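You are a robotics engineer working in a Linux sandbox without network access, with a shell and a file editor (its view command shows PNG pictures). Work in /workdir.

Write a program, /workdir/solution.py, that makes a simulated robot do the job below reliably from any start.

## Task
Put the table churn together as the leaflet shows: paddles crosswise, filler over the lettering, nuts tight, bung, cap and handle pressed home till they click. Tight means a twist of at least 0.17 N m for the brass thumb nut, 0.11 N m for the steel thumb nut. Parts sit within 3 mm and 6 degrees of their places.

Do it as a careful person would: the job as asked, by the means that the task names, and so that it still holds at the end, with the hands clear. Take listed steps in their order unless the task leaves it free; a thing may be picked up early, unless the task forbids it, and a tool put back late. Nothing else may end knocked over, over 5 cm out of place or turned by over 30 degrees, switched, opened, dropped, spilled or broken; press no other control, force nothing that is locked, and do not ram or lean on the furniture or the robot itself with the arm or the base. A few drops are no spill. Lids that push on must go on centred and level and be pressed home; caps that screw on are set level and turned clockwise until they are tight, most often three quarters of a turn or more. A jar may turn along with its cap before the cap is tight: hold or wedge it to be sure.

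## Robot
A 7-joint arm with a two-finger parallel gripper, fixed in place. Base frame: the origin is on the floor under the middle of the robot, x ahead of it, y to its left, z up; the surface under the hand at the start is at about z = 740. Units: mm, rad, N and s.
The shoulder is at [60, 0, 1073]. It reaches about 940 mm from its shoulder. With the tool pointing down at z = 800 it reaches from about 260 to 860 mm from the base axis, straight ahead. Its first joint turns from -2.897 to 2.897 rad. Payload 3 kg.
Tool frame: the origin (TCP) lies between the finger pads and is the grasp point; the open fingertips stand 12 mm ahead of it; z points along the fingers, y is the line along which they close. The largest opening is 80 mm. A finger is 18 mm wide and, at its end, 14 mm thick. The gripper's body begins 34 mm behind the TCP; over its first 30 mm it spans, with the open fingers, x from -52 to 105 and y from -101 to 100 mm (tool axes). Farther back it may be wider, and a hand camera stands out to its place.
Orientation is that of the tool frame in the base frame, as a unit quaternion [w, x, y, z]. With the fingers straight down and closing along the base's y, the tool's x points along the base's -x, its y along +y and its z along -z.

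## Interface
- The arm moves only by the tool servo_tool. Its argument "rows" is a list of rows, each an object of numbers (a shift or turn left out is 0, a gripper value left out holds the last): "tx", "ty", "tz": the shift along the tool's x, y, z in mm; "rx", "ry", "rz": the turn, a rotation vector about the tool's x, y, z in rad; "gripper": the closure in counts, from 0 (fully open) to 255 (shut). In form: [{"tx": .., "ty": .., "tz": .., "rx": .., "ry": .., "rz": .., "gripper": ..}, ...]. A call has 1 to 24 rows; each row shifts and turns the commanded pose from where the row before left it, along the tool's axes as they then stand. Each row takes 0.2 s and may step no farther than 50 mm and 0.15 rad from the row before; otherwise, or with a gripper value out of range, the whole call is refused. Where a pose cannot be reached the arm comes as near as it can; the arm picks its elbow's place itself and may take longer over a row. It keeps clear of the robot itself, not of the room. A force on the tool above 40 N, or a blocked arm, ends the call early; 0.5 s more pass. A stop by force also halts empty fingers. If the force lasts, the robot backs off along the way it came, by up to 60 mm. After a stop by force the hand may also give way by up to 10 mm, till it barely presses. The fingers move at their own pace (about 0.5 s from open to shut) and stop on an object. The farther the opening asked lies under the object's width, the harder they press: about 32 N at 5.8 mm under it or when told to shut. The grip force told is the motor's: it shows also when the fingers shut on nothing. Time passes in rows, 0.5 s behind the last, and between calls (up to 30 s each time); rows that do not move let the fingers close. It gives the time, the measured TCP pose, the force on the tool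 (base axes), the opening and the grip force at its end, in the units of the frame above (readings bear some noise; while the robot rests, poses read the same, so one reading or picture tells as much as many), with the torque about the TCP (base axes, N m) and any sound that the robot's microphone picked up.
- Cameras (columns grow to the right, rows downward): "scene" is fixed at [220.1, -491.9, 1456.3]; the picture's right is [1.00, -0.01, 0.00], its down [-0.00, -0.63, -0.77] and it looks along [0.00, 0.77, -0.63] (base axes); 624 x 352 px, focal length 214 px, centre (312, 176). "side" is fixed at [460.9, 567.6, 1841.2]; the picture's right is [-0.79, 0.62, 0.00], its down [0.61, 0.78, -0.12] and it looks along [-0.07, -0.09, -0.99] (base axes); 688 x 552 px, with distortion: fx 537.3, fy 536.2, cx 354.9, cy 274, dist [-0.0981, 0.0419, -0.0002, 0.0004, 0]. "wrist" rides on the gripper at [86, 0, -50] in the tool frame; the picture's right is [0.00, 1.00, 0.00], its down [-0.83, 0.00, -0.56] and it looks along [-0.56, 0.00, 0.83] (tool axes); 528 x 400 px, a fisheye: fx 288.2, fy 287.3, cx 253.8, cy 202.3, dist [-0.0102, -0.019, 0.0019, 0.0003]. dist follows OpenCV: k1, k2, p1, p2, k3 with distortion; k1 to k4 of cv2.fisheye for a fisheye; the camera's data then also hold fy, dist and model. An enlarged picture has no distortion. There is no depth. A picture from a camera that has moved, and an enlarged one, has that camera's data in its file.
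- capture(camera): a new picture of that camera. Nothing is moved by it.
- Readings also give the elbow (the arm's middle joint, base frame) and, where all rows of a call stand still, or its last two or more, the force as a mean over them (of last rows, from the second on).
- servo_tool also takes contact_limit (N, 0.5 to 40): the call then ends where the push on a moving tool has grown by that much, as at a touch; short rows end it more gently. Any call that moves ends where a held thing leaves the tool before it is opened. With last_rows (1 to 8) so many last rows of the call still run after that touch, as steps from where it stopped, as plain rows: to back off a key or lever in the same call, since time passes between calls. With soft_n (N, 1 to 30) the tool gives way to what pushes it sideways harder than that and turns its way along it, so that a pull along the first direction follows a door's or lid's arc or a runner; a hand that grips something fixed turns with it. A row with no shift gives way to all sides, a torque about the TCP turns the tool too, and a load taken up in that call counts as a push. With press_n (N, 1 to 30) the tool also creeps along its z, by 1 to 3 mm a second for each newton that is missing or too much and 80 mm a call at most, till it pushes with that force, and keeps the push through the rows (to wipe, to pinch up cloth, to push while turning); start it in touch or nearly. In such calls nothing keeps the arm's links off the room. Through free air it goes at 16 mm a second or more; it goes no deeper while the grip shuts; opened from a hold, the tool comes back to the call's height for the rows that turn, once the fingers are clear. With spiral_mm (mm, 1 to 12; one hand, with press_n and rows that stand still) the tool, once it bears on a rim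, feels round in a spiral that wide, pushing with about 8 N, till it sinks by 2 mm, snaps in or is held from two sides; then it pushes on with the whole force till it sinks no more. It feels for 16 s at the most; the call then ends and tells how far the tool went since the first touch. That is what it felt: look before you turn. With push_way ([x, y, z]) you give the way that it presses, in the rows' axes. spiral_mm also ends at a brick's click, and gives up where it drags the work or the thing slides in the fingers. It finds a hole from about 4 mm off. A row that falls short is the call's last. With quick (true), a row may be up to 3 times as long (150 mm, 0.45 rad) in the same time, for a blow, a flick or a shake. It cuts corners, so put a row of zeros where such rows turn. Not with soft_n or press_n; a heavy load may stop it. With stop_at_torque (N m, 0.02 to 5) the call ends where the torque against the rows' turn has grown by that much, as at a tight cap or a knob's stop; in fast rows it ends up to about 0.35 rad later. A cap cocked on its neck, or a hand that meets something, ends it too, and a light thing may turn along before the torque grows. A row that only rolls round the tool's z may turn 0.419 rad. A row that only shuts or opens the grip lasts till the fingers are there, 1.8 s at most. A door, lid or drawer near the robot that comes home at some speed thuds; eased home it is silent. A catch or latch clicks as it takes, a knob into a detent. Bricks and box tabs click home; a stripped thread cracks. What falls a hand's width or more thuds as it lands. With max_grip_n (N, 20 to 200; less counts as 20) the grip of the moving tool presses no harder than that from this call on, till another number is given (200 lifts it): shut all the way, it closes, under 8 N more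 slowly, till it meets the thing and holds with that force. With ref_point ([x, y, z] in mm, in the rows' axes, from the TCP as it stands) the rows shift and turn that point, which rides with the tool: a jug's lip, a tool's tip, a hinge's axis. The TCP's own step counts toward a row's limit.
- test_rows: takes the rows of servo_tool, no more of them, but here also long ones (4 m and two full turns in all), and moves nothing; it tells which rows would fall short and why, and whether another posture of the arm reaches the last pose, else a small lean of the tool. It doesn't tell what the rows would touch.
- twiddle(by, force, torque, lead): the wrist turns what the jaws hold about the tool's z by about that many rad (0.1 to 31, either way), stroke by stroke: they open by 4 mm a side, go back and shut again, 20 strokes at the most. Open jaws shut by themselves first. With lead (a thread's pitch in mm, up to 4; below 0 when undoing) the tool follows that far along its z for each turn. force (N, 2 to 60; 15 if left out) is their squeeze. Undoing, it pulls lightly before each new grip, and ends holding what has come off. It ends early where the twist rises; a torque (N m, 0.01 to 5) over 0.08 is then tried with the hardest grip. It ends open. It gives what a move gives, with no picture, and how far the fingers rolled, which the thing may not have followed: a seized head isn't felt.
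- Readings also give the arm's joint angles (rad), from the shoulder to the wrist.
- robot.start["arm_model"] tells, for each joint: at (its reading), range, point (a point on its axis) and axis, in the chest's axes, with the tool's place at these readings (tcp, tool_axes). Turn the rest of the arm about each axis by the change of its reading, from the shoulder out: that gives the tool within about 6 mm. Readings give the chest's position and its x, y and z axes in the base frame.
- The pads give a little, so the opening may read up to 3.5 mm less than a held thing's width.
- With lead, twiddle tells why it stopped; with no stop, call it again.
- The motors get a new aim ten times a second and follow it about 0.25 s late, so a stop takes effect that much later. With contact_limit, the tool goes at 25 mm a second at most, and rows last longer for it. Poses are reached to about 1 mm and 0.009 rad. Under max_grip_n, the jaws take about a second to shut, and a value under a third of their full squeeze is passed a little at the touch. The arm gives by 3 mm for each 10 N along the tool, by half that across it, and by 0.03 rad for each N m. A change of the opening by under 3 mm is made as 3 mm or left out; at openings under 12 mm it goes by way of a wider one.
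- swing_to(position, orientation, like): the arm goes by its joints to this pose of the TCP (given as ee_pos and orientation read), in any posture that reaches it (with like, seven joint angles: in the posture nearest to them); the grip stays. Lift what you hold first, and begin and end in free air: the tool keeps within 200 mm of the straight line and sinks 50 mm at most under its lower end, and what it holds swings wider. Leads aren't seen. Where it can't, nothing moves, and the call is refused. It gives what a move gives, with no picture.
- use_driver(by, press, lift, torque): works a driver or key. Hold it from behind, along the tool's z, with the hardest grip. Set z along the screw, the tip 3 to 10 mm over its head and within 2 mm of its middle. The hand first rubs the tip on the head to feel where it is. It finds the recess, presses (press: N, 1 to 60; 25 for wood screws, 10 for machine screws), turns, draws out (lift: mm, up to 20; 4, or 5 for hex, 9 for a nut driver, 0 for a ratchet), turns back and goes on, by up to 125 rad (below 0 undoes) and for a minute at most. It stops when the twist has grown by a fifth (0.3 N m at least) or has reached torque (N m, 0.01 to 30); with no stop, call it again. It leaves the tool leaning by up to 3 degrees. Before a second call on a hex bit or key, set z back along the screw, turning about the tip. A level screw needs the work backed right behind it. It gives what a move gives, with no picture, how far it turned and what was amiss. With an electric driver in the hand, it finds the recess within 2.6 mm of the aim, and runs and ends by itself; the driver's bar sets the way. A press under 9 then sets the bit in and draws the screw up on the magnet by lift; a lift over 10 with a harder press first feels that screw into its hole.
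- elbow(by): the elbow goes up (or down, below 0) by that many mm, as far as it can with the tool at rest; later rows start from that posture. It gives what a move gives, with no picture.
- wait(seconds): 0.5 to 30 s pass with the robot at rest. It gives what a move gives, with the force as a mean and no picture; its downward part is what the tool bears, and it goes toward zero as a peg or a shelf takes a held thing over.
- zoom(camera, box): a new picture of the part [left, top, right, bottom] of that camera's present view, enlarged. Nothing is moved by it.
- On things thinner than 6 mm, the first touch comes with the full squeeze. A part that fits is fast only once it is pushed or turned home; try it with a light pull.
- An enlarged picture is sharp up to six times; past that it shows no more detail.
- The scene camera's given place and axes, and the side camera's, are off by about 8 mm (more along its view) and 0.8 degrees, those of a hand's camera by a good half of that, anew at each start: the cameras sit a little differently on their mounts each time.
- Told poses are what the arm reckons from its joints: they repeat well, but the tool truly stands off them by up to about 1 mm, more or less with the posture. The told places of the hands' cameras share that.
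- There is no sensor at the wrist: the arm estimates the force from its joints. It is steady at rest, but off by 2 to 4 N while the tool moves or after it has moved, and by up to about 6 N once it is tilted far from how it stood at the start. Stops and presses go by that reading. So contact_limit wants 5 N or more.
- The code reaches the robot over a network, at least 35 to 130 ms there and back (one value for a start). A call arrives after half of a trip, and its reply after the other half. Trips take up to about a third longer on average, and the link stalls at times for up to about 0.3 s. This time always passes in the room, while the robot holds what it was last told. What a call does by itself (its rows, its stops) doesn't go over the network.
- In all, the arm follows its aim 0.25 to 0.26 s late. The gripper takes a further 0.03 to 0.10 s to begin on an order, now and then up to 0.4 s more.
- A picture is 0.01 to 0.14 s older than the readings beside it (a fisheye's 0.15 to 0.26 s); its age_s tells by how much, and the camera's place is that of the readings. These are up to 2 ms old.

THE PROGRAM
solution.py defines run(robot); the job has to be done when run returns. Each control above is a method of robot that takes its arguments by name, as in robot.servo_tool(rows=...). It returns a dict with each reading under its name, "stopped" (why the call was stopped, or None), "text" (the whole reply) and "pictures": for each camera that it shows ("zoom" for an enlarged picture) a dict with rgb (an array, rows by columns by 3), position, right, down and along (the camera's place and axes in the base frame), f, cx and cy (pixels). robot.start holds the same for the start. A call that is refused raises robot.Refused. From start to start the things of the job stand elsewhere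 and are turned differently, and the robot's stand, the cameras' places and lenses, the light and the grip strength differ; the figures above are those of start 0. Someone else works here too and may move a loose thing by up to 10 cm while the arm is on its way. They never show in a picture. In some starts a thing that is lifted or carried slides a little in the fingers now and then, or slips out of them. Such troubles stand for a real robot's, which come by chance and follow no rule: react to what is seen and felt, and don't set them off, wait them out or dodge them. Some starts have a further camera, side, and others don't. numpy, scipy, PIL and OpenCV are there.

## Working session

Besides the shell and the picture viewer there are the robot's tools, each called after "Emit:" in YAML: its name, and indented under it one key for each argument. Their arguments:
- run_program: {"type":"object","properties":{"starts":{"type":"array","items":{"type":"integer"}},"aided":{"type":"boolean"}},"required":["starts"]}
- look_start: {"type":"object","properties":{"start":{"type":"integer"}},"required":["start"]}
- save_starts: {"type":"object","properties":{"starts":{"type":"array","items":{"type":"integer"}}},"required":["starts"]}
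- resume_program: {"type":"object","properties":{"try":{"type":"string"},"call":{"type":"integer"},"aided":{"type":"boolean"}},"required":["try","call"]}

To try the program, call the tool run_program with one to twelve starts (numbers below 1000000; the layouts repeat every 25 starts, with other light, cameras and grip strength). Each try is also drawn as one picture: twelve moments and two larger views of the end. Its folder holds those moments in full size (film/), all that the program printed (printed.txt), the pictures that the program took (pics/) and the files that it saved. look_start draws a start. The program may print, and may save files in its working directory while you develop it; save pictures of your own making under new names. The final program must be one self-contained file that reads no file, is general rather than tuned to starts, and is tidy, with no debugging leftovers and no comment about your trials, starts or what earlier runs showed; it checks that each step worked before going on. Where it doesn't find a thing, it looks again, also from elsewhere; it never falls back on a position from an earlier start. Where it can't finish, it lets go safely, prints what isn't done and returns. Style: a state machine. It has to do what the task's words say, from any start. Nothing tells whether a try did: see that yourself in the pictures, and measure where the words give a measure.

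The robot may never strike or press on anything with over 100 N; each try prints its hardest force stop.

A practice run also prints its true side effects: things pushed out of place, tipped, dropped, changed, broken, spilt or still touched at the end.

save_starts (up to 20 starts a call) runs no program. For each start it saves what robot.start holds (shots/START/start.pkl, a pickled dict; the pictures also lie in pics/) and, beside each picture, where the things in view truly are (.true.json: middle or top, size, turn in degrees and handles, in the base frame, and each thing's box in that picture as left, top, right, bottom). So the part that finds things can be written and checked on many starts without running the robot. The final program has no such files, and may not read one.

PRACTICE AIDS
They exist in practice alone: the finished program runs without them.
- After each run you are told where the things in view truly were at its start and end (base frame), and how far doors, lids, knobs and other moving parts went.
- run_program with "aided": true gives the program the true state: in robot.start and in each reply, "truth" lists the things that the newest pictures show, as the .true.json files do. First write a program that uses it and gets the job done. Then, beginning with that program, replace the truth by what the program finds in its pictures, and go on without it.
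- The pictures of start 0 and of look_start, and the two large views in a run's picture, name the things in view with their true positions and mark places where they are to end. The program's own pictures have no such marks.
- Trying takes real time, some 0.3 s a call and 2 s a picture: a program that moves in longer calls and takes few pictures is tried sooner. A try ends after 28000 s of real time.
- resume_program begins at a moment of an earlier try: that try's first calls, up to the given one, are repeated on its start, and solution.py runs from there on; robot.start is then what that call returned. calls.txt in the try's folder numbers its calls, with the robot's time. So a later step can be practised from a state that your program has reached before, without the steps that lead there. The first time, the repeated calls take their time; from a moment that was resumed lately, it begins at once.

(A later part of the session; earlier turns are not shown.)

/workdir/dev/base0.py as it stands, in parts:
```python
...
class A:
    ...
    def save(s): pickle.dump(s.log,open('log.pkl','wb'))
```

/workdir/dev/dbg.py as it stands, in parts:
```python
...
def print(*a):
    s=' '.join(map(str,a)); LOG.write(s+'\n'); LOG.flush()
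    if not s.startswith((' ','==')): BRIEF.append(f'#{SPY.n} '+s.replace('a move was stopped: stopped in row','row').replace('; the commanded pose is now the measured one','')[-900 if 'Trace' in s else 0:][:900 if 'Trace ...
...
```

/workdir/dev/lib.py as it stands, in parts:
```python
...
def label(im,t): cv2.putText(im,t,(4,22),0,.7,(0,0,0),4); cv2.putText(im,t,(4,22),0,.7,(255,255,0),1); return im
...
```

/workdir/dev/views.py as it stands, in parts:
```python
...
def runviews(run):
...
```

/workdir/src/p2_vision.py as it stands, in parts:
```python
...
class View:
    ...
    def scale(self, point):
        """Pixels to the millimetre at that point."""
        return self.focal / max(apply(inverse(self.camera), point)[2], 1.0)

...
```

```bash
cd /workdir; ls runs/038_start59 | head -30; cat runs/038_start59/printed.txt | tail -30; grep -v "hardest press" runs/038_start59/log.txt | tail -120 | cut -c1-200
```

```text
calls.txt
f0006_other.jpg
f0075_crock.jpg
f0079_spindle.jpg
f0086_crock.jpg
f0088_spindle.jpg
f0089_crock.jpg
f0099_crock.jpg
f0102_spindle.jpg
f0104_spindle.jpg
f0109_paddle.jpg
f0116_crock.jpg
f0116_spindle.jpg
f0118_paddle.jpg
f0119_crock.jpg
f0119_spindle.jpg
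f0131_crock.jpg
f0134_paddle.jpg
f0134_spindle.jpg
f0136_paddle.jpg
f0136_spindle.jpg
f0141_collar.jpg
f0148_crock.jpg
f0148_spindle.jpg
f0150_collar.jpg
f0151_crock.jpg
f0151_spindle.jpg
f0163_crock.jpg
f0166_collar.jpg
f0166_spindle.jpg
#862 cap: not found: cap
#924 cap: not found: cap
#978 cap: not found: cap
#1034 cap: not found: cap
#1093 cap: not found: cap
#1152 cap: not found: cap
#1213 cap: not found: cap
#1222 Not done: cap, wheel, steel nut, handle. wall=2222 rss=362
   patch#799 A=1296 [789. 445.] ('brass thumb nut', 213) [ 0.23  0.45 -0.49] cap=0.38/t1.4 0.4s
cap: not found: cap
== recover [cap] call 802 t=1828 wall=1658
   #803 wait {'seconds': 1.5}  p=[695.0, 438.5, 978.3] F=[0.7, -0.1, -0.3] M=[0.29, -0.08, 0.16] w=80.0  
   #804 servo_tool  [0] p=[695.0, 438.5, 978.3] F=[0.7, 0.0, -0.3] M=[0.28, -0.08, 0.17] w=80.0  
== survey [cap] call 805 t=1833 wall=1661
   #806 servo_tool  [0] p=[695.1, 438.1, 999.5] F=[1.0, 0.1, -0.5] M=[0.19, 0.16, 0.13] w=80.0  
   #808 swing_to {'q': [0.367, 0.052, 0.241, 1.955, -0.014, 1.133, -0.785]}  p=[528.9, 323.9, 1090.2] F=[2.4, 0.6, -1.0] M=[0.04, 0.16, 0.08] w=80.0  
   fit#838 lid 0.77 [539.08 296.38 839.62] yaw -150.1 tilt 0.0 (0.3s)
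   confirm#841 cap 0.31 [397. 671. 748.] tilt 90
   patch#841 A=748 [397. 672.] ('spindle cap', 2) [ 0.09 -0.11 -1.03] cap=0.35/t1.6 0.4s
   confirm#847 cap 0.29 [397. 669. 750.] tilt 87
   confirm#853 cap 0.25 [549. 726. 746.] tilt 94
   confirm#859 cap 0.23 [800. 472. 747.] tilt 98
   patch#847 A=708 [397. 672.] ('spindle cap', 3) [ 0.09 -0.1  -1.09] cap=0.33/t1.6 0.5s
   patch#853 A=960 [517. 734.] ('spindle cap', 134) [ 0.1   0.07 -0.39] cap=0.35/t1.6 0.5s
   patch#859 A=1176 [791. 442.] ('brass thumb nut', 214) [0.02 0.02 0.13] cap=0.35/t1.7 0.5s
cap: not found: cap
== recover [cap] call 862 t=1949 wall=1742
   #863 wait {'seconds': 1.5}  p=[695.3, 443.0, 977.5] F=[0.2, -0.7, -0.2] M=[0.14, 0.01, 0.26] w=80.0  
   #864 servo_tool  [0] p=[695.3, 443.0, 977.5] F=[0.2, -0.6, -0.2] M=[0.13, 0.02, 0.26] w=80.0  
== survey [cap] call 865 t=1954 wall=1744
   #866 servo_tool  [0] p=[695.4, 442.9, 1000.5] F=[0.7, -0.4, -0.5] M=[0.18, 0.08, 0.11] w=80.0  
   #868 swing_to {'q': [0.417, 0.051, 0.194, 1.957, -0.009, 1.131, -0.794]}  p=[527.9, 325.7, 1090.3] F=[1.4, -0.7, -1.2] M=[0.22, 0.17, 0.16] w=80.0  
   fit#900 lid 0.75 [539.   296.28 839.71] yaw -150.1 tilt 0.0 (0.3s)
   confirm#903 cap 0.32 [397. 673. 747.] tilt 90
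   patch#903 A=704 [396. 673.] ('spindle cap', 3) [ 0.06  0.01 -0.97] cap=0.36/t1.6 0.4s
   confirm#909 cap 0.29 [397. 671. 748.] tilt 91
   confirm#915 cap 0.19 [545. 728. 749.] tilt 88
   confirm#921 cap 0.26 [796. 470. 751.] tilt 82
   patch#909 A=692 [396. 672.] ('spindle cap', 3) [ 0.09 -0.11 -1.08] cap=0.33/t1.6 0.4s
   patch#915 A=964 [515. 731.] ('spindle cap', 131) [ 0.44  0.08 -0.82] cap=0.33/t1.5 0.4s
   patch#921 A=1172 [789. 442.] ('brass thumb nut', 212) [ 0.22  0.45 -0.56] cap=0.38/t1.4 0.5s
cap: not found: cap
== recover [cap] call 924 t=2071 wall=1824
   #925 wait {'seconds': 1.5}  p=[695.3, 440.7, 978.2] F=[1.0, -1.3, 0.9] M=[0.29, 0.07, 0.28] w=80.0  
   #926 servo_tool  [0] p=[695.3, 440.7, 978.2] F=[1.0, -1.3, 0.8] M=[0.24, 0.08, 0.27] w=80.0  
== survey [cap] call 927 t=2076 wall=1827
   #928 servo_tool  [0] p=[695.4, 441.0, 1000.1] F=[1.0, -0.1, -0.6] M=[0.02, 0.03, 0.13] w=80.0  
   #930 swing_to {'q': [0.469, 0.052, 0.138, 1.955, -0.005, 1.136, -0.801]}  p=[527.8, 324.9, 1090.0] F=[-0.1, -0.6, -0.1] M=[0.09, -0.04, 0.19] w=80.0  
   fit#958 lid 0.76 [538.97 296.37 839.73] yaw -150.1 tilt 0.0 (0.3s)
   patch#961 A=664 [397. 672.] ('spindle cap', 2) [ 0.09 -0.09 -1.1 ] cap=0.32/t1.6 0.4s
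   confirm#963 cap 0.32 [398. 673. 749.] tilt 89
   confirm#969 cap 0.23 [548. 724. 748.] tilt 92
   confirm#975 cap 0.27 [796. 471. 750.] tilt 82
   patch#963 A=640 [397. 672.] ('spindle cap', 2) [ 0.07  0.   -1.02] cap=0.37/t1.6 0.4s
   patch#969 A=996 [516. 732.] ('spindle cap', 132) [ 0.09  0.08 -0.43] cap=0.37/t1.6 0.4s
   patch#975 A=1196 [787. 444.] ('brass thumb nut', 211) [ 0.09  0.14 -0.12] cap=0.38/t1.4 0.4s
cap: not found: cap
== recover [cap] call 978 t=2174 wall=1896
   #979 wait {'seconds': 1.5}  p=[694.0, 438.4, 978.4] F=[0.6, 1.0, 0.7] M=[-0.04, 0.09, 0.05] w=80.0  
   #980 servo_tool  [0] p=[694.0, 438.4, 978.4] F=[0.8, 1.0, 0.8] M=[-0.04, 0.1, 0.05] w=80.0  
== survey [cap] call 981 t=2179 wall=1898
   #982 servo_tool  [0] p=[694.5, 439.1, 999.6] F=[-0.3, -0.6, -0.2] M=[0.02, -0.1, 0.08] w=80.0  
   #984 swing_to {'q': [0.342, 0.052, 0.269, 1.957, -0.014, 1.133, -0.785]}  p=[528.6, 324.4, 1090.4] F=[-0.7, 0.4, 0.3] M=[0.06, -0.12, 0.19] w=80.0  
   fit#1013 lid 0.66 [538.83 296.16 839.99] yaw -150.0 tilt 0.0 (0.3s)
   confirm#1016 cap 0.32 [397. 670. 748.] tilt 87
   patch#1016 A=712 [397. 672.] ('spindle cap', 2) [ 0.1  -0.1  -1.03] cap=0.36/t1.6 0.4s
   confirm#1022 cap 0.33 [397. 671. 747.] tilt 90
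   confirm#1031 cap 0.26 [796. 470. 751.] tilt 81
   patch#1022 A=700 [397. 672.] ('spindle cap', 2) [ 0.1  -0.09 -0.97] cap=0.35/t1.6 0.5s
   patch#1028 A=1112 [519. 733.] ('spindle cap', 135) [ 0.65  0.1  -1.1 ] cap=0.28/t1.6 0.5s
   patch#1031 A=1372 [791. 444.] ('brass thumb nut', 214) [ 0.22  0.43 -0.48] cap=0.36/t1.4 0.5s
cap: not found: cap
== recover [cap] call 1034 t=2282 wall=1968
   #1035 wait {'seconds': 1.5}  p=[694.6, 440.4, 978.4] F=[0.7, -0.6, 0.1] M=[0.26, -0.05, 0.14] w=80.0  
   #1036 servo_tool  [0] p=[694.6, 440.4, 978.4] F=[0.9, -0.6, 0.0] M=[0.25, -0.04, 0.12] w=80.0  
== survey [cap] call 1037 t=2287 wall=1971
   #1038 servo_tool  [0] p=[694.7, 440.3, 1000.6] F=[1.7, 0.4, -0.3] M=[0.01, 0.12, 0.11] w=80.0  
   #1040 swing_to {'q': [0.49, 0.051, 0.119, 1.957, -0.007, 1.131, -0.796]}  p=[528.1, 324.9, 1089.8] F=[0.1, 0.2, -0.1] M=[0.15, -0.01, 0.23] w=80.0  
   fit#1072 lid 0.72 [538.99 296.32 840.01] yaw -150.0 tilt 0.0 (0.3s)
   confirm#1075 cap 0.32 [398. 673. 748.] tilt 90
   patch#1075 A=688 [396. 673.] ('spindle cap', 3) [ 0.05  0.02 -0.92] cap=0.37/t1.5 0.5s
   confirm#1081 cap 0.33 [398. 673. 748.] tilt 90
   confirm#1087 cap 0.24 [552. 731. 749.] tilt 91
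   patch#1081 A=640 [397. 673.] ('spindle cap', 3) [ 0.09 -0.04 -0.98] cap=0.37/t1.6 0.4s
   patch#1087 A=1140 [517. 732.] ('spindle cap', 133) [ 0.44  0.06 -1.11] cap=0.40/t1.5 0.5s
   patch#1093 A=1196 [787. 443.] ('brass thumb nut', 210) [0.02 0.02 0.13] cap=0.33/t1.7 0.5s
cap: not found: cap
== recover [cap] call 1093 t=2398 wall=2050
   #1094 wait {'seconds': 1.5}  p=[755.4, 315.4, 1016.8] F=[1.1, 0.5, -0.5] M=[0.06, 0.13, 0.08] w=80.0  
   #1095 servo_tool  [0] p=[755.4, 315.4, 1016.8] F=[1.1, 0.5, -0.4] M=[0.06, 0.12, 0.06] w=80.0  
== survey [cap] call 1096 t=2403 wall=2052
   #1097 servo_tool  [0] p=[755.4, 315.3, 1016.8] F=[1.2, 0.5, -0.6] M=[0.06, 0.13, 0.08] w=80.0  
   #1099 swing_to {'q': [0.637, 0.051, -0.215, 1.957, 0.012, 1.131, -0.81]}  p=[578.9, 235.3, 1090.2] F=[-0.5, -0.8, -0.4] M=[0.1, -0.21, 0.13] w=80.0  
   fit#1128 lid 0.66 [539.   296.12 840.03] yaw -150.0 tilt 0.0 (0.3s)
   confirm#1131 cap 0.31 [397. 670. 748.] tilt 90
   patch#1131 A=624 [396. 671.] ('spindle cap', 3) [ 0.09 -0.11 -1.11] cap=0.36/t1.6 0.4s
   confirm#1137 cap 0.31 [398. 673. 749.] tilt 89
   confirm#1143 cap 0.20 [544. 730. 749.] tilt 90
   confirm#1149 cap 0.27 [796. 470. 751.] tilt 82
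   patch#1137 A=588 [397. 671.] ('spindle cap', 2) [ 0.07  0.02 -0.96] cap=0.37/t1.6 0.4s
   patch#1143 A=1056 [516. 731.] ('spindle cap', 132) [ 0.22  0.07 -0.82] cap=0.36/t1.6 0.4s
   patch#1149 A=1292 [788. 444.] ('brass thumb nut', 212) [ 0.23  0.45 -0.48] cap=0.36/t1.4 0.5s
cap: not found: cap
== recover [cap] call 1152 t=2511 wall=2131
   #1153 wait {'seconds': 1.5}  p=[695.5, 440.2, 978.5] F=[0.1, -0.3, 1.3] M=[0.02, 0.1, 0.02] w=80.0  
   #1154 servo_tool  [0] p=[695.5, 440.2, 978.5] F=[0.2, -0.3, 1.3] M=[0.02, 0.09, 0.01] w=80.0  
== survey [cap] call 1155 t=2516 wall=2134
   #1156 servo_tool  [0] p=[695.9, 439.9, 1000.1] F=[-0.6, -0.9, -1.1] M=[0.32, -0.23, 0.06] w=80.0  
   #1158 swing_to {'q': [0.34, 0.054, 0.269, 1.955, -0.014, 1.133, -0.791]}  p=[528.7, 324.2, 1090.3] F=[0.4, -0.8, -0.5] M=[0.07, 0.15, 0.14] w=80.0  
   fit#1188 lid 0.71 [539.29 296.46 839.72] yaw -150.0 tilt 0.0 (0.3s)
   confirm#1192 cap 0.29 [397. 670. 749.] tilt 89
   patch#1192 A=752 [397. 672.] ('spindle cap', 3) [ 0.09 -0.09 -0.97] cap=0.35/t1.6 0.5s
   confirm#1198 cap 0.32 [398. 673. 748.] tilt 90
   confirm#1204 cap 0.26 [535. 719. 749.] tilt 180
   confirm#1210 cap 0.29 [796. 470. 751.] tilt 81
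   patch#1198 A=720 [397. 672.] ('spindle cap', 2) [ 0.06  0.01 -0.91] cap=0.36/t1.5 0.4s
   patch#1204 A=760 [516. 730.] ('spindle cap', 131) [-0.    0.13 -0.48] cap=0.34/t3.1 0.4s
   patch#1210 A=1112 [790. 442.] ('brass thumb nut', 212) [ 0.09  0.14 -0.04] cap=0.37/t1.4 0.5s
cap: not found: cap
== recover [cap] call 1213 t=2634 wall=2215
== finish [cap] call 1213 t=2634 wall=2215
   #1214 wait {'seconds': 1.5}  p=[693.4, 438.7, 979.5] F=[1.0, -0.1, 0.6] M=[0.12, 0.11, 0.16] w=80.0  
   #1215 servo_tool  [0] p=[693.4, 438.7, 979.5] F=[1.0, -0.1, 0.5] M=[0.11, 0.12, 0.15] w=80.0  
   #1217 wait {'seconds': 1.5}  p=[693.3, 438.3, 999.9] F=[0.3, -1.5, -0.1] M=[0.15, -0.09, 0.14] w=80.0  
   #1218 servo_tool  [0] p=[693.3, 438.3, 999.9] F=[0.5, -1.5, -0.2] M=[0.16, -0.07, 0.13] w=80.0  
   #1220 wait {'seconds': 1.5}  p=[693.3, 438.3, 999.9] F=[0.4, -1.5, -0.2] M=[0.17, -0.1, 0.14] w=80.0  
   #1221 servo_tool  [0] p=[693.3, 438.3, 999.9] F=[0.5, -1.5, -0.2] M=[0.16, -0.08, 0.14] w=80.0  
Not done: cap, wheel, steel nut, handle.
```

```bash
cd /workdir; cat dev/dbg.py; cat dev/drop.py; cat dev/views.py; cat dev/real.py
```

```text
# ---- debugging harness (never part of the final program)
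import zlib, pickle, sys, time, base64, traceback
KINDS={k.name:k for k in list(globals().values()) if isinstance(k,Kind)}
SHAPES={id(k.shape):n for n,k in KINDS.items()}; SHAPES[id(STUD)]='stud'
NAMES={'churn crock':'crock','churn spindle':'spindle','churn paddle':'paddle','paddle collar':'collar','churn lid':'lid','churn pinion':'pinion','crank wheel':'wheel','brass thumb nut':'brass nut','spindle cap':'cap','steel thumb nut':'steel nut','crank handle':'handle','filler bung':'bung','spindle holder':'spindle holder'}
QUIET=False; T0=time.time()
import builtins, re
LOG=open('log.txt','w'); BRIEF=[]
def print(*a):
    s=' '.join(map(str,a)); LOG.write(s+'\n'); LOG.flush()
    if not s.startswith((' ','==')): BRIEF.append(f'#{SPY.n} '+s.replace('a move was stopped: stopped in row','row').replace('; the commanded pose is now the measured one','')[-900 if 'Trace' in s else 0:][:900 if 'Trace' in s else 110])
class Spy:
    def __init__(s,robot,n0=0):
        s.r=robot; s.Refused=robot.Refused; s.start=robot.start; s.n=n0; s.truth=[]; s.views={}; s.fits=[]; s.marks=[]; s.q=[]
    def __getattr__(s,name):
        f=getattr(s.r,name)
        def g(**k):
            r=f(**k); s.n+=1
            if 'truth' in r: s.truth=r['truth'] if isinstance(r['truth'],list) else r['truth']['things']
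            if 'ee_pos' in r:
                odd={a:b for a,b in k.items() if a!='rows'}; grip=[x['gripper'] for x in k.get('rows',[]) if 'gripper' in x]
                extra={a:b for a,b in r.items() if a not in ('stopped','text','time_s','ee_pos','orientation','wrist_force','moment','grip_width','grasp_force','joint angles','elbow','chest position','chest axes','pictures','truth',"joints allow a turn about the tool's z of") and 'mean' not in a and not a.startswith('stop') and not (name=='elbow' and a.startswith('out of'))}
                s.q.append((s.n,name,r['ee_pos'],r['joint angles'],r['elbow'],r['time_s']))
                if name=='twiddle' and not r['stopped']: return r
                if name=='swing_to': odd={'q':r['joint angles']}
                if name=='elbow': odd={'by':round(k['by']),'q':r['joint angles']}
                if QUIET is not None and (r['stopped'] or not QUIET) and (odd or grip or r['stopped'] or extra) and not (name=='elbow' or list(odd)==['contact_limit'] and not r['stopped'] and not extra):
                    print(f'   #{s.n} {name} {odd or ""} {grip or ""} p={r["ee_pos"]} F={r["wrist_force"]} M={r["moment"]} w={r["grip_width"]} {extra or ""} {(r["stopped"] or "").replace("the force on the tool changed by as much as was asked; the commanded pose now lies on the row's line, as far along as the tool got","TOUCH")[:300]}')
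            return r
        return g
def brief(T): return f'{T[:3,3].round(2)} yaw {np.degrees(yaw_of(T)):.1f} tilt {np.degrees(tilt_of(T)):.1f}'
def name_of(shape): return SHAPES.get(id(shape),'other')
def overlay(view,shape,T,others,text,name):
    im=np.uint8(view.image).copy(); P,uv,n=view.edges(shape,T,others)
    if len(P):
        off,st=view.nearest_edges(uv,n,3)
        for p,o,s in zip(uv,off,st): cv2.circle(im,tuple(np.int32(p*16)),16,(0,90,255) if abs(o)<1.5 and s>.3 else (255,0,255),-1,cv2.LINE_AA,4)
    cv2.putText(im,text,(4,20),0,.6,(0,0,0),4); cv2.putText(im,text,(4,20),0,.6,(255,255,0),1); cv2.imwrite(name,im[...,::-1],[cv2.IMWRITE_JPEG_QUALITY,85])
_look,_locate=Arm.look,locate
def look_(self,points=None,load=None):
    v=_look(self,points,load); v.n=SPY.n; v.truth=SPY.truth
    SPY.views[v.n]=dict(f=v.focal,c=v.centre,tool=v.tool,w=self.opening,truth=SPY.truth,mount=v.mount.copy(),load=load and (name_of(load[0]),load[1])); return v
Arm.look=look_
LOUD=[True]
def locate(views,shape,starts,reach,spread=ON_TABLE,others=(),*a,**k):
    t=time.process_time(); T,s=_locate(views,shape,starts,reach,spread,others,*a,**k)
    if LOUD[0] and not isinstance(views[0].n,str):
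        print(f'   fit#{views[0].n} {name_of(shape)} {s:.2f} {brief(T)} ({time.process_time()-t:.1f}s)')
        SPY.fits.append(dict(views=[v.n for v in views],shape=name_of(shape),starts=starts,reach=reach,spread=spread,others=[(name_of(x),y) for x,y in others],a=a,k=k,T=T,s=s,mount=views[0].mount.copy()))
        for v in views[:2]: overlay(v,shape,T,others,f'{v.n} {name_of(shape)} {s:.2f}',f'f{v.n:04d}_{name_of(shape).split()[0]}.jpg')
    return T,s
_held=Job.measure_held
def held_(self,*a):
    was=self.held; ok=_held(self,*a); print('   held',ok,brief(DOWN@self.held),'rot',rotation_vector((self.held@inverse(was))[:3,:3]).round(3),'moved',(self.held[:3,3]-was[:3,3]).round(2)); return ok
Job.measure_held=held_
_insert,_inspect,_calibrate=Job.insert,Job.inspect,calibrate
def insert_(self,last):
    try: _insert(self,last)
    finally: print('   proud',(self.arm.tool[:3,3]-last[:3,3]).round(1))
def inspect_(self,thing,yaw):
    F=_inspect(self,thing,yaw); E=None if F is None else inverse(thing.frame)@F
    print('   check',thing.kind.name,'NONE' if F is None else brief(E)); return F
def calibrate(views,pads,shape,frame):
    r=_calibrate(views,pads,shape,frame); print('   calib',round(r[1],2),pads.mount[:3,3].round(2),r[0][:3,3].round(1)); return r
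Job.insert,Job.inspect=insert_,inspect_
_rec=recognise
def recognise(view,kind,patch,white,others,*a):
    LOUD[0]=False; t=time.process_time(); T,s=_rec(view,kind,patch,white,others,*a); LOUD[0]=True
    if T is None: return T,s
    P=apply(T,kind.shape.patch); tint=tints(np.median(view.colours(view.project(P)[None])[0],0),white)
    for e in REC.values():
        if e[0] is not view: e[0]._maps={}
    REC.setdefault(view.n,[view,len(patch)*4,patch.mean(0),[]])[3].append((s,kind,T,tint,time.process_time()-t)); return T,s
REC={}
_ident=Job.identify
def ident_(self,*a):
    REC.clear(); _ident(self,*a)
    for n,(v,A,c,L) in REC.items():
        L.sort(key=lambda x:-x[0]); tr=[t for t in v.truth if t['name'] in NAMES]; tr=min(tr,key=lambda t:np.linalg.norm(c[:2]-t['centre'][:2])) if tr else None
        if self.surveys>1 or L[0][0]<.5 or len(L)>1 and L[1][0]>L[0][0]-.15 or tr and NAMES[tr['name']]!=L[0][1].name: print(f'   patch#{n} A={A} {c[:2].round()}',tr and (tr['name'],round(np.linalg.norm(c[:2]-tr['centre'][:2]))),L[0][3].round(2),' '.join(f'{k.name}={s:.2f}/t{tilt_of(T):.1f}' for s,k,T,*_ in L[:3]),f'{sum(x[4] for x in L):.1f}s')
        overlay(v,L[0][1].shape,L[0][2],(),f'{n} {L[0][1].name} {L[0][0]:.2f}',f'p{n:04d}.jpg')
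    REC.clear(); cv2.imwrite(f'map{SPY.n:04d}.png',255-255*self.table.covered[::-1])
Job.identify=ident_
_confirm=Job.confirm
def confirm_(self,view,kind,frame,known):
    LOUD[0]=False; T,s=_confirm(self,view,kind,frame,known); LOUD[0]=True
    print(f'   confirm#{view.n} {kind.name} {s:.2f} {apply(T,kind.shape.middle).round()} tilt {np.degrees(tilt_of(T)):.0f}'); return T,s
Job.confirm=confirm_
def freeze(job):
    d={k:v for k,v in job.__dict__.items() if k not in ('arm','things','part','pads','table','scenery')}
    d['grasp']=job.grasp and (job.grasp.tool,job.grasp.width,job.grasp.cost)
    d['tablez']=None if job.table is None else zlib.compress(job.table.covered.tobytes())
    return dict(d=d,things=[(t.kind.name,t.frame.tolist(),t.mounted) for t in job.things],part=job.things.index(job.part) if job.part in job.things else None,mount=job.arm.mount.tolist(),told=job.arm.told_mount.tolist(),tool=job.arm.tool.tolist(),opening=job.arm.opening,lens={k:(v if k!='rgb' else None) for k,v in job.arm.lens.items()})
def thaw(robot,st):
    job=Job.__new__(Job); arm=job.arm=Arm.__new__(Arm); arm.robot=robot; arm.lens=dict(st['lens'],rgb=np.zeros((400,528,3))); arm.mount=np.array(st['mount']); arm.told_mount=np.array(st['told']); arm.tool=np.array(st['tool']); arm.opening=st['opening']; arm.reply={'joint angles':[0]*7}; arm.clicks=0
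    job.landing=None; job.surveys=1; job.moves=0; job.calibrated=True; job.__dict__.update(st['d']); job.things=[Thing(KINDS[n],np.array(f),m) for n,f,m in st['things']]; job.part=None if st['part'] is None else job.things[st['part']]
    job.grasp=job.grasp and Grasp(*job.grasp)
    job.pads=None; job.table=None; job.scenery=np.zeros((0,3))
    if job.__dict__.pop('tablez'):
        job.table=TableMap.__new__(TableMap); job.table.covered=np.frombuffer(zlib.decompress(st['d']['tablez']),np.uint8).reshape(1100,1100).copy(); job.scenery=job.table.scenery()
    return job
def truth_frame(t):
    kind=KINDS[NAMES[t['name']]]; c=np.array(t['centre']); yaw=np.radians(t['yaw'])
    if kind is HANDLE: F=standing(c,yaw)@turn(Y,-np.radians(t['tilt'])); return shifted(F,-21*F[:3,2])
    return standing((c[0],c[1],744.5 if kind is SPINDLE else TABLE),yaw)
def cheat_survey(self):
    seen={}
    for cam in ('side','scene'):
        SPY.capture(camera=cam)
        for t in SPY.truth: seen[(t['name'],tuple(t['centre']))]=t
    self.things=[Thing(KINDS[NAMES[t['name']]],truth_frame(t),t['name']=='churn crock') for t in seen.values() if t['name'] in NAMES]
    return State.STUDY_CROCK
def wrap_state(name):
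    f=getattr(Job,name)
    def g(self):
        (name in ('next_step','find') or print(f'== {name} [{self.step.name}] call {SPY.n} t={SPY.q[-1][5] if SPY.q else 0:.0f} wall={time.time()-T0:.0f}')); SPY.marks.append(dict(n=SPY.n,state=name,step=self.index,blob=pickle.dumps(freeze(self))))
        if STOP and (self.index,name)==STOP or time.time()-T0>LIMIT: return State.END
        return f(self)
    setattr(Job,name,g)
RESUME=None; STOP=None; LIMIT=6000
def run(robot):
    global SPY
    for s in State:
        if hasattr(Job,s.name.lower()): wrap_state(s.name.lower())
    try:
        if RESUME:
            n,state,blob=RESUME; SPY=Spy(robot,n); job=thaw(SPY,pickle.loads(base64.b64decode(blob))); job.run(State[state.upper()])
        else:
            SPY=Spy(robot); job=Job(SPY); job.run()
    except Exception: print(traceback.format_exc()[-1500:])
    builtins.print('\n'.join(BRIEF[-8:]),f'wall={time.time()-T0:.0f} rss={__import__("resource").getrusage(0).ru_maxrss//1024}')
    pickle.dump(dict(views=SPY.views,fits=SPY.fits,marks=SPY.marks,q=SPY.q),open('log.pkl','wb'))
# ---- practice only: lets each part fall once, to exercise the recovery
_pick=Job.pick; DROPPED=set(); LIMIT=9000; SETS=[(7,8,10,11,12),(4,7,9,11),(8,9,10,12)]
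def pick_(self):
    state=_pick(self); key=int(abs(self.first(HOLDER).place[0])/9)
    if not hasattr(self,'drops'): self.drops=SETS[key%len(SETS)]
    if state is State.MOUNT and self.index not in DROPPED and self.index in self.drops:
        DROPPED.add(self.index); arm=self.arm; rng=np.random.default_rng(int(abs(self.part.place[0])*70)+self.index)
        lean=rng.uniform(-.25,.25)*(.4 if self.part.kind in (LID,WHEEL,SPINDLE) else 1)
        arm.move(drawn_in(shifted(arm.tool,rng.uniform(10,160)*Z),EASY_STRETCH),rest=1)
        arm.move(drawn_in(arm.tool@turn(Y,lean),FULL_STRETCH),rest=1); arm.grip(OPEN)
        print(f'   dropped from {arm.tool[:3,3].round()} lean {lean:.2f}')
        raise Trouble('DROP')
    return state
Job.pick=pick_
from lib import *
KINDS={k.name:k for k in list(globals().values()) if isinstance(k,Kind)}
def runviews(run):
    run=sorted(glob.glob(f'/workdir/runs/{run}*'))[0]; D=pickle.load(open(run+'/log.pkl','rb'))
    files=sorted(glob.glob(run+'/pics/*_zoom.png'),key=lambda f:int(f.split('/')[-1].split('_')[0]))[-len(D['views']):]
    assert len(files)==len(D['views']),(len(files),len(D['views']))
    class Lazy(dict):
        def __missing__(s,n):
            e=D['views'][n]; f=files[sorted(D['views']).index(n)]
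            v=View(dict(rgb=cv2.imread(f)[...,::-1],f=e['f'],cx=e['c'][0]+.5,cy=e['c'][1]+.5),e['tool'],e['w'],e['mount'].copy(),e.get('load') and (KINDS[e['load'][0]].shape,e['load'][1]))
            v.truth=e['truth']; v.n=n; s[n]=v; return v
    return Lazy(),D
def others_of(f): return [(KINDS[n].shape,T) for n,T in f['others']]
from lib import *
import zlib
KINDS={k.name:k for k in list(globals().values()) if isinstance(k,Kind)}
def load(run,step=0,state='next_step',k=0):
    run=sorted(glob.glob(f'/workdir/runs/{run}*'))[0]
    m=[m for m in pickle.load(open(run+'/log.pkl','rb'))['marks'] if (m['step'],m['state'])==(step,state)][k]; st=pickle.loads(m['blob'])
    J=Job.__new__(Job); J.__dict__.update(st['d']); J.things=[Thing(KINDS[n],np.array(f),m) for n,f,m in st['things']]; J.part=None if st['part'] is None else J.things[st['part']]
    arm=J.arm=Arm.__new__(Arm); arm.mount=np.array(st['mount']); arm.tool=np.array(st['tool']); arm.opening=st['opening']
    J.table=TableMap.__new__(TableMap); J.table.covered=np.frombuffer(zlib.decompress(st['d']['tablez']),np.uint8).reshape(1100,1100).copy(); J.scenery=J.table.scenery(); return J
def dry(J):
    out=[]; ln=lambda t:np.degrees(np.arcsin(-t[2,0])).round()
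    for J.index,step in enumerate(STEPS):
        J.moves=0
        for k in range(6):
            t=time.time(); st=J.find(); p=J.part
            if st is State.PICK: break
            if st is State.SHIFT_CHURN:
                try: g,s=J.plan_shift()
                except Trouble: out.append(f'FAIL {step.name} r={distance_out(p.place):.0f}'); break
                carry(J.churn(),pose(s)); out.append(f'SHIFT {step.name} {np.linalg.norm(s):.0f} {time.time()-t:.0f}s'); continue
            g,F=J.grasp,J.landing; tool=F@inverse(p.frame)@g.tool
            out.append(f'{step.name} r={distance_out(p.place):.0f} w{g.width:.0f} {ln(g.tool):.0f}>{ln(tool):.0f} t{tilt_of(F):.1f}')
            p.frame=settled(p.kind,F)
        p.frame=J.seats()[0]; p.mounted=True
        if step.torque:
            for n in J.fellows():
                try:
                    if len(J.stroke(n))<9: out.append(f'stroke {step.name} {len(J.stroke(n))}')
                except Trouble: out.append(f'FAIL stroke {step.name}')
    return out
def picture(J):
    im=np.dstack([255-120*J.table.covered]*3).astype(np.uint8); M=J.table
    for p in J.scenery: cv2.circle(im,tuple(np.int32(M.cells(p))),1,(int(p[2]-740)%256,0,0),-1)
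    for t in J.things:
        for c in np.int32(M.cells(t.cloud)): im[c[1],c[0]]=(0,0,255)
    return im[::-1][:750,400:].copy()
if __name__=='__main__':
    ims=[]
    for r in sys.argv[1:]: J=load(r); ims.append(picture(J)); print(r,dry(J),flush=True)
    save('../pics/m.png',ims,min(len(ims),3))
```

```bash
cd /workdir; ls runs/038_start59 | grep -E "^p0?[0-9]+" | tail -40 | tr '\n' ' '; grep -n "class \|^def " src/p1_shapes.py; sed -n '/^def cap_shape/,/^def /p' src/p1_shapes.py; cd dev; cat lib.py
```

```text
p0671.jpg p0677.jpg p0683.jpg p0685.jpg p0731.jpg p0737.jpg p0743.jpg p0745.jpg p0785.jpg p0791.jpg p0797.jpg p0799.jpg p0841.jpg p0847.jpg p0853.jpg p0859.jpg p0903.jpg p0909.jpg p0915.jpg p0921.jpg p0961.jpg p0963.jpg p0969.jpg p0975.jpg p1016.jpg p1022.jpg p1028.jpg p1031.jpg p1075.jpg p1081.jpg p1087.jpg p1093.jpg p1131.jpg p1137.jpg p1143.jpg p1149.jpg p1192.jpg p1198.jpg p1204.jpg p1210.jpg 4:class Block:
22:class Round:
45:class Shape:
123:def crock_shape():
140:def spindle_shape():
158:def paddle_shape():
174:def collar_shape():
183:def lid_shape():
206:def nut_shape(radius, height):
217:def bung_shape():
225:def pinion_shape():
237:def cap_shape():
245:def wheel_shape():
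263:def handle_shape():
271:def holder_shape():
278:def stud_shape():
285:def hand_shape(opening):
def cap_shape():
    shape = Shape(1.0, Round(9, (0, 13.6)), Round(4, (13, 16.5)))
    shape.ring(9, 0)
    shape.ring(9, 13.6)
    shape.skin((9, 0.5), (9, 13.1))
    return shape


def wheel_shape():
import glob,pickle,sys,time,json
for f in sorted(glob.glob('/workdir/src/p[0-9]_*.py')): exec(compile(open(f).read(),f,'exec'))
def draw(view,items,k=1.5,others=()):
    im=cv2.resize(np.uint8(view.image),None,fx=k,fy=k,interpolation=cv2.INTER_CUBIC)
    for sh,T in items:
        P,uv,n=view.edges(sh,T,others)
        if not len(P): continue
        off,st=view.nearest_edges(uv,n,3)
        for p,o,s in zip(uv,off,st): cv2.circle(im,tuple(np.int32(((p+.5)*k-.5)*16)),int(16*1.3),(0,90,255) if abs(o)<1.5 and s>.3 else (255,0,255),-1,cv2.LINE_AA,4)
    return im
def save(name,ims,cols,sz=None):
    if sz: ims=[cv2.resize(i,(sz,int(sz*i.shape[0]/i.shape[1])),interpolation=cv2.INTER_AREA) for i in ims]
    ims=list(ims)
    while len(ims)%cols: ims.append(np.zeros_like(ims[0]))
    cv2.imwrite(name,np.vstack([np.hstack(ims[i:i+cols]) for i in range(0,len(ims),cols)])[...,::-1])
def label(im,t): cv2.putText(im,t,(4,22),0,.7,(0,0,0),4); cv2.putText(im,t,(4,22),0,.7,(255,255,0),1); return im
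NOM=pose((86,0,-50),squared_up(np.array([[0,1,0],[-.8269,0,-.5624],[-.5624,0,.8269]]).T))
def axes_of(pic):
    u,_,vt=np.linalg.svd(np.array([pic['right'],pic['down'],pic['along']],float).T); return u@vt
def oldviews(run,mount):
    L=pickle.load(open(f'/workdir/runs/{run}/log.pkl','rb'))
    return [View(e['pic'],pose(e['p'],axes_of(e['pic'])@NOM[:3,:3].T),e['w'],mount) for e in L]
def newviews(run):
    D=pickle.load(open(f'/workdir/runs/{run}/log.pkl','rb')); mount=D['mount'].copy()
    V=[View(e['pic'],e['tool'],e['w'],mount) for e in D['log']]
    for v,e in zip(V,D['log']): v.tag=e['tag']; v.truth=e.get('truth',[])
    return V
def truths(V):
    T={}
    for v in V:
        for t in v.truth: T[(t['name'],tuple(t['centre']))]=t
    return list(T.values())
def tframe(t): return standing((*t['centre'][:2],740),np.radians(t['yaw']))
```

```bash
cd /workdir; cat src/p1_shapes.py
```

```text
# ---------------------------------------------------------------- shapes

@dataclass
class Block:
    """A box along the shape's axes, with the bores that go through it."""
    x: tuple
    y: tuple
    z: tuple
    bores: tuple = ()

    def crossing(self, start, way, grow):
        low, high = np.array([self.x, self.y, self.z], float).T
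        a, b = (low - grow - start) / way, (high + grow - start) / way
        return np.minimum(a, b).max(1), np.maximum(a, b).min(1)

    def points(self):
        sides = [spaced(*side, 5) for side in (self.x, self.y, self.z)]
        return np.stack(np.meshgrid(*sides), -1).reshape(-1, 3)


@dataclass
class Round:
    """An upright cylinder, with the bores that go through it."""
    radius: float
    z: tuple
    x: float = 0.0
    y: float = 0.0
    bores: tuple = ()

    def crossing(self, start, way, grow):
        offset, flat = start[:, :2] - (self.x, self.y), way[:, :2]
        speed = (flat ** 2).sum(1)
        middle = -(offset * flat).sum(1) / speed
        half = np.sqrt(np.maximum(middle ** 2 - ((offset ** 2).sum(1) - (self.radius + grow) ** 2) / speed, 0))
        a, b = (self.z[0] - grow - start[:, 2]) / way[:, 2], (self.z[1] + grow - start[:, 2]) / way[:, 2]
        return np.maximum(middle - half, np.minimum(a, b)), np.minimum(middle + half, np.maximum(a, b))

    def points(self):
        inner = max([b.radius for b in self.bores if isinstance(b, Round) and b.x == b.y == 0], default=0)
        return np.array([(self.x + r * np.cos(a), self.y + r * np.sin(a), z)
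                         for r in spaced(inner, self.radius, 8) for a in around(int(1.6 * r) + 6)
                         for z in spaced(*self.z, 8)])


class Shape:
    """A thing's creases and curved skins, which show as edges, and the solids that fill it."""

    def __init__(self, pitch, *solids):
        self.pitch, self.solids, self.skins = pitch, solids, []
        self.creases, self.tangents = np.zeros((0, 3)), np.zeros((0, 3))
        self.cloud = np.vstack([solid.points() for solid in solids])
        self.low, self.high = self.cloud.min(0), self.cloud.max(0)
        self.middle = (self.low + self.high) / 2
        body = solids[0].points()
        radius = (body[:, 0].max() + max(body[:, 0].max() / 2, np.hypot(*body[:, :2].T).min())) / 2
        self.patch = np.array([radius * heading(a) + (body[:, 2].max() - 1) * Z for a in around(24)])

    def _add(self, points, tangents):
        self.creases = np.vstack([self.creases, points])
        self.tangents = np.vstack([self.tangents, np.broadcast_to(tangents, points.shape)])

    def ring(self, radius, z, x=0.0, y=0.0, plane=(X, Y)):
        angles = around(max(16, int(2 * np.pi * radius / self.pitch)))[:, None]
        cos, sin = np.cos(angles), np.sin(angles)
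        self._add((x, y, z) + radius * (cos * plane[0] + sin * plane[1]), cos * plane[1] - sin * plane[0])

    def line(self, *corners):
        for a, b in zip(np.array(corners[:-1], float), np.array(corners[1:], float)):
            count = max(2, round(np.linalg.norm(b - a) / self.pitch))
            self._add(a + (np.arange(count)[:, None] + 1) / (count + 1) * (b - a), unit(b - a))

    def square(self, half, z):
        self.line(*[(a * half, b * half, z) for a, b in ((1, 1), (-1, 1), (-1, -1), (1, -1), (1, 1))])

    def skin(self, *profile, x=0.0, y=0.0):
        """A smooth surface of revolution through the (radius, z) points, which run upward."""
        rows = []
        for a, b in zip(np.array(profile[:-1], float), np.array(profile[1:], float)):
            count, way = max(1, round(np.linalg.norm(b - a) / self.pitch)), unit(b - a)
            rows += [(*(a + (i + 1) / count * (b - a)), way[1], -way[0]) for i in range(count)]
        radius, z, outward, upward = np.array(rows).T[:, :, None, None]
        ways = np.array([heading(a) for a in around(int(np.clip(2 * np.pi * radius.max() / self.pitch, 48, 96)))])
        self.skins.append(((x, y, 0) + radius * ways + z * Z, outward * ways + upward * Z))

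    def edges(self, eye):
        """Points and tangents of the creases and of the skins' outlines as seen from the eye."""
        points, tangents = [self.creases], [self.tangents]
        for places, normals in self.skins:
            facing = (unit(eye - places) * normals).sum(2)
            flank, crest = np.zeros((2, *facing.shape), bool)
            for step in (1, -1):
                beside = np.roll(facing, step, 1)
                flank |= (facing * beside < 0) & (abs(facing) <= abs(beside))
            crest[:-1] = facing[:-1] * facing[1:] < 0
            points += [places[flank], places[crest]]
            tangents += [unit(np.cross(normals[flank], eye - places[flank])), unit(np.cross(normals[crest], Z))]
        return np.vstack(points), np.vstack(tangents)

    def hides(self, points, eye, grow):
        """Which of the points this shape, grown by so much, hides from the eye."""
        way = unit(eye - points) + 1e-9
        far = np.linalg.norm(eye - points, axis=1)
        hidden = np.zeros(len(points), bool)
        for solid in self.solids:
            enter, leave = solid.crossing(points, way, grow)
            enter, leave = np.maximum(enter, 0), np.minimum(leave, far)
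            length = leave - enter
            for bore in solid.bores:
                a, b = bore.crossing(points, way, -grow)
                length -= np.maximum(np.minimum(b, leave) - np.maximum(a, enter), 0)
            hidden |= length > 0.01
        return hidden


THROUGH = (-50, 200)
SQUARE_BORE = Block((-5.4, 5.4), (-5.4, 5.4), THROUGH)
STUD_X, STUD_TOP, RIM, BEARING_TOP = 78.0, 128.0, 98.2, 25.8
SPINDLE_LENGTH, FLANGE = 152.0, (18.5, 21.5)
BAR_TOP, LUG_TOP, DISC_TOP, FILLER_Y, POST_Y, POST_BOSS, POST_TOP = 21.7, 11.6, 7.6, -37.2, 46.0, 22.0, 53.0
WHEEL_HUB, CRANK_X, CRANK_BOSS, CRANK_TOP = 19.7, 27.6, 24.0, 40.0


def crock_shape():
    lugs = [Block(x, (-8.8, 8.8), (72, 98.4)) for x in ((-87.6, -62), (62, 87.6))]
    studs = [Round(2.95, (98, STUD_TOP - 0.7), x) for x in (-STUD_X, STUD_X)]
    shape = Shape(4, Round(62.5, (0, RIM), bores=(Round(56, THROUGH),)), Round(12.75, (0, BEARING_TOP)), *lugs, *studs)
    shape.ring(56, RIM)
    shape.skin((63, 88), (63, 96.4), (62.5, 97.7), (61.2, RIM), (58, RIM))
    shape.skin((63, 4), (63, 66))
    shape.pitch = 2
    shape.ring(12.75, BEARING_TOP)
    for side in (-1, 1):
        shape.line((side * 63, -8.6, 98.3), (side * 87.4, -8.6, 98.3), (side * 87.4, 8.6, 98.3), (side * 63, 8.6, 98.3))
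        shape.skin((2.95, 101), (2.95, STUD_TOP - 2), x=side * STUD_X)
        for y in (-8.6, 8.6):
            shape.line((side * 87.4, y, 75), (side * 87.4, y, 97))
    return shape


def spindle_shape():
    shape = Shape(3, Round(4, (0, FLANGE[0])), Round(9.5, FLANGE), Block((-5, 5), (-5, 5), (21, 136)),
                  Block((-3, 3), (-3, 3), (135.5, 140)), Round(3, (139.5, 150.8)), Round(1.8, (150, SPINDLE_LENGTH)))
    corners = ((1, 1), (-1, 1), (-1, -1), (1, -1))
    for a, b in corners:
        shape.line((5 * a, 5 * b, 22), (5 * a, 5 * b, 136))
    shape.pitch = 1.2
    for a, b in corners:
        shape.line((5 * a, 5 * b, 136), (3 * a, 3 * b, 140))
    shape.square(3, 140)
    for ring in ((3.5, 0), (9.5, FLANGE[0]), (9.5, FLANGE[1])):
        shape.ring(*ring)
    shape.skin((4, 1), (4, FLANGE[0] - 1))
    shape.ring(1.8, SPINDLE_LENGTH)
    shape.skin((3, 141), (3, 150.5))
    return shape


def paddle_shape():
    blades = [Block(x, (-3.95, 3.95), (0, 24)) for x in ((-50, -10), (10, 50))]
    shape = Shape(2, Round(12, (0, 24), bores=(SQUARE_BORE,)), *blades)
    shape.ring(12, 24)
    shape.ring(12, 0)
    for side in (-1, 1):
        for z in (0, 24):
            shape.line((side * 12, -3.95, z), (side * 50, -3.95, z), (side * 50, 3.95, z), (side * 12, 3.95, z))
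        for y in (-3.95, 3.95):
            shape.line((side * 50, y, 0), (side * 50, y, 24))
    shape.pitch = 1
    shape.square(5.4, 24)
    shape.square(5.4, 0)
    return shape


def collar_shape():
    shape = Shape(1.2, Round(12.9, (0, 14), bores=(Round(7.5, THROUGH),)))
    shape.skin((12.9, 1), (12.9, 13))
    for z, inward in ((0, 1), (14, -1)):
        shape.ring(12.8, z + 0.3 * inward)
        shape.ring(7.5, z + inward)
    return shape


def lid_shape():
    middle = Round(7.7, THROUGH)
    shape = Shape(4, Round(61.8, (0, DISC_TOP), bores=(middle, Round(11.3, THROUGH, y=FILLER_Y))),
                  Block((-66, 66), (-13, 13), (7, BAR_TOP), (middle,)),
                  Block((-90, -62), (-13, 13), (0, LUG_TOP)), Block((62, 90), (-13, 13), (0, LUG_TOP)),
                  Round(9, (7, POST_BOSS), y=POST_Y), Round(4, (21, 41), y=POST_Y), Round(2.9, (40, POST_TOP), y=POST_Y))
    shape.ring(61.8, DISC_TOP)
    shape.line(*[(66 * a, 13 * b, BAR_TOP) for a, b in ((1, 1), (-1, 1), (-1, -1), (1, -1), (1, 1))])
    for side in (-1, 1):
        shape.line((-59, 13 * side, DISC_TOP), (59, 13 * side, DISC_TOP))
        shape.line(*[(side * x, y, LUG_TOP) for x, y in ((66, -13), (90, -13), (90, 13), (66, 13))])
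    shape.pitch = 1.6
    for side in (-1, 1):
        shape.ring(3.7, LUG_TOP, x=side * STUD_X)
    shape.ring(7.7, BAR_TOP)
    shape.ring(11.3, DISC_TOP, y=FILLER_Y)
    shape.ring(9, POST_BOSS, y=POST_Y)
    shape.ring(9, DISC_TOP, y=POST_Y)
    shape.skin((4, 24), (4, 40), y=POST_Y)
    shape.skin((2.9, 43), (2.9, 52), y=POST_Y)
    return shape


def nut_shape(radius, height):
    shape = Shape(1.0, Round(radius, (3, height), bores=(Round(3.28, THROUGH),)), Round(6.65, (0, 3.5), bores=(Round(4.2, THROUGH),)))
    shape.ring(radius, height)
    shape.ring(radius, 3)
    shape.skin((radius, 3.5), (radius, height - 0.5))
    shape.pitch = 0.6
    for ring in ((3.28, height), (3.28, 0.85), (4.2, 0), (6.65, 0), (7.15, 0.5)):
        shape.ring(*ring)
    return shape


def bung_shape():
    shape = Shape(1.3, Round(13.9, (7.9, 23.4)), Round(9.42, (0, 8.4)))
    shape.ring(14.4, 7.9)
    shape.ring(9.42, 0)
    shape.skin((14.5, 8.4), (14.5, 22.45), (14.03, 23.53), (12.95, 24), (11.95, 24.01))
    return shape


def pinion_shape():
    shape = Shape(1.0, Round(10.5, (0, 20), bores=(SQUARE_BORE,)), Round(11.5, (0, 7.9), bores=(SQUARE_BORE,)))
    shape.ring(10.5, 20)
    shape.square(5.45, 20)
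    shape.square(5.45, 0)
    shape.skin((10.5, 9), (10.5, 19.5))
    for angle in around(12) + 0.143:
        shape.line(*apply(turn(Z, angle), [(11.5, -1.4, 8), (14.5, -0.95, 8), (14.5, 0.95, 8), (11.5, 1.4, 8)]))
        shape.solids += (Round(1.2, (0, 8), *12.9 * heading(angle)[:2]),)
    return shape


def cap_shape():
    shape = Shape(1.0, Round(9, (0, 13.6)), Round(4, (13, 16.5)))
    shape.ring(9, 0)
    shape.ring(9, 13.6)
    shape.skin((9, 0.5), (9, 13.1))
    return shape


def wheel_shape():
    spokes = Block((-26, 26), (-3.5, 3.5), (0, 5)), Block((-3.5, 3.5), (-26, 26), (0, 5))
    shape = Shape(1.8, Round(33, (0, 6.5), bores=(Round(25, THROUGH),)), Round(10, (0, WHEEL_HUB)), *spokes,
                  Block((9, 24), (-3.5, 3.5), (0, 13)), Round(6, (0, CRANK_BOSS), CRANK_X),
                  Round(3, (23, CRANK_TOP - 0.8), CRANK_X))
    shape.ring(25, 6.5)
    for angle in around(4)[1:]:
        for y in (-3.5, 3.5):
            shape.line(*apply(turn(Z, angle), [(10, y, 5), (24.5, y, 5)]))
    shape.pitch = 1.0
    shape.ring(9.7, WHEEL_HUB)
    shape.ring(4.3, WHEEL_HUB)
    shape.ring(5.8, CRANK_BOSS, CRANK_X)
    shape.skin((6, 8), (6, CRANK_BOSS - 1), x=CRANK_X)
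    shape.skin((3, CRANK_BOSS + 1), (3, CRANK_TOP - 1.5), x=CRANK_X)
    return shape


def handle_shape():
    shape = Shape(1.2, Round(8, (0, 22)), Round(9.2, (22, 39.5)), Round(10.45, (26.5, 36)), Round(6, (39, 41.5)))
    shape.skin((8, 1), (8, 18), (10.5, 26.5), (10.5, 36), (10.2, 37.6), (9.2, 39.3), (7.4, 40.8), (4.5, 41.7))
    shape.ring(7.8, 0.3)
    shape.ring(8, 18)
    return shape


def holder_shape():
    shape = Shape(3, Block((-30, 30), (-30, 30), (0, 18), (Round(4.5, THROUGH),)))
    shape.square(30, 18)
    shape.square(30, 0)
    return shape


def stud_shape():
    shape = Shape(0.8, Round(2.95, (-16, -0.7)))
    shape.skin((2.95, -14), (2.95, -1.5))
    return shape


@lru_cache(maxsize=None)
def hand_shape(opening):
    """The gripper and its camera in the tool frame, with the edges of the finger pads."""
    blocks = [Block((-22, 22), (-104, 104), (-48, -34)), Block((-33, 33), (-104, 104), (-100, -48))]
    for side in (-1, 1):
        for half, (near, far), z in ((9, (0, 14.5), (-5, 12)), (10, (7, 19), (-15, -5)), (10.5, (12, 27), (-34, -15))):
            blocks.append(Block((-half, half), tuple(sorted(side * (opening / 2 + y) for y in (near, far))), z))
    shape = Shape(1.0, *blocks)
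    for side in (-1, 1):
        face, back = side * opening / 2, side * (opening / 2 + 9.5)
        shape.line((9, back, -4), (9, back, 8))
        shape.line((9, face + side, 9.8), (9, back, 9.8))
        shape.line((-9, face + side * 1.5, -4.8), (-9, back - side * 2, -4.8))
    return shape
```

```bash
cd /workdir/dev; cat > t_c59.py <<'E'
from views import *
V,D=runviews('038_start59')
ims=[]
for n in (838,841,844,847,903,961):
    if n in D['views']:
        v=V[n]; print(n,[ (t['name'],t['centre'],t.get('tilt'),t.get('yaw')) for t in v.truth if 'cap' in t['name']], v.image.shape, v.scale(np.array([397,672,748.])))
print([n for n in D['views'] if 835<n<862])
for n in [n for n in D['views'] if 839<n<851][:4]:
    ims.append(label(np.uint8(V[n].image).copy(),str(n)))
save('../pics/m.png',ims,2,500)
E
python3 t_c59.py
```

```text
838 [('spindle cap', [399.0, 671.0, 749.0], 149, -140.0)] (528, 528, 3) 1.928591030021643
841 [('spindle cap', [399.0, 671.0, 749.0], 149, -140.0)] (528, 528, 3) 4.412729444698996
844 [('spindle cap', [399.0, 671.0, 749.0], 149, -140.0)] (528, 528, 3) 4.981611990420503
847 [('spindle cap', [399.0, 671.0, 749.0], 149, -140.0)] (528, 528, 3) 4.416038785336123
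903 [('spindle cap', [399.0, 671.0, 749.0], 149, -140.0)] (528, 528, 3) 4.421875930739511
961 [('spindle cap', [399.0, 671.0, 749.0], 149, -140.0)] (528, 528, 3) 4.421095446693769
[838, 841, 844, 847, 850, 853, 856, 859]
```

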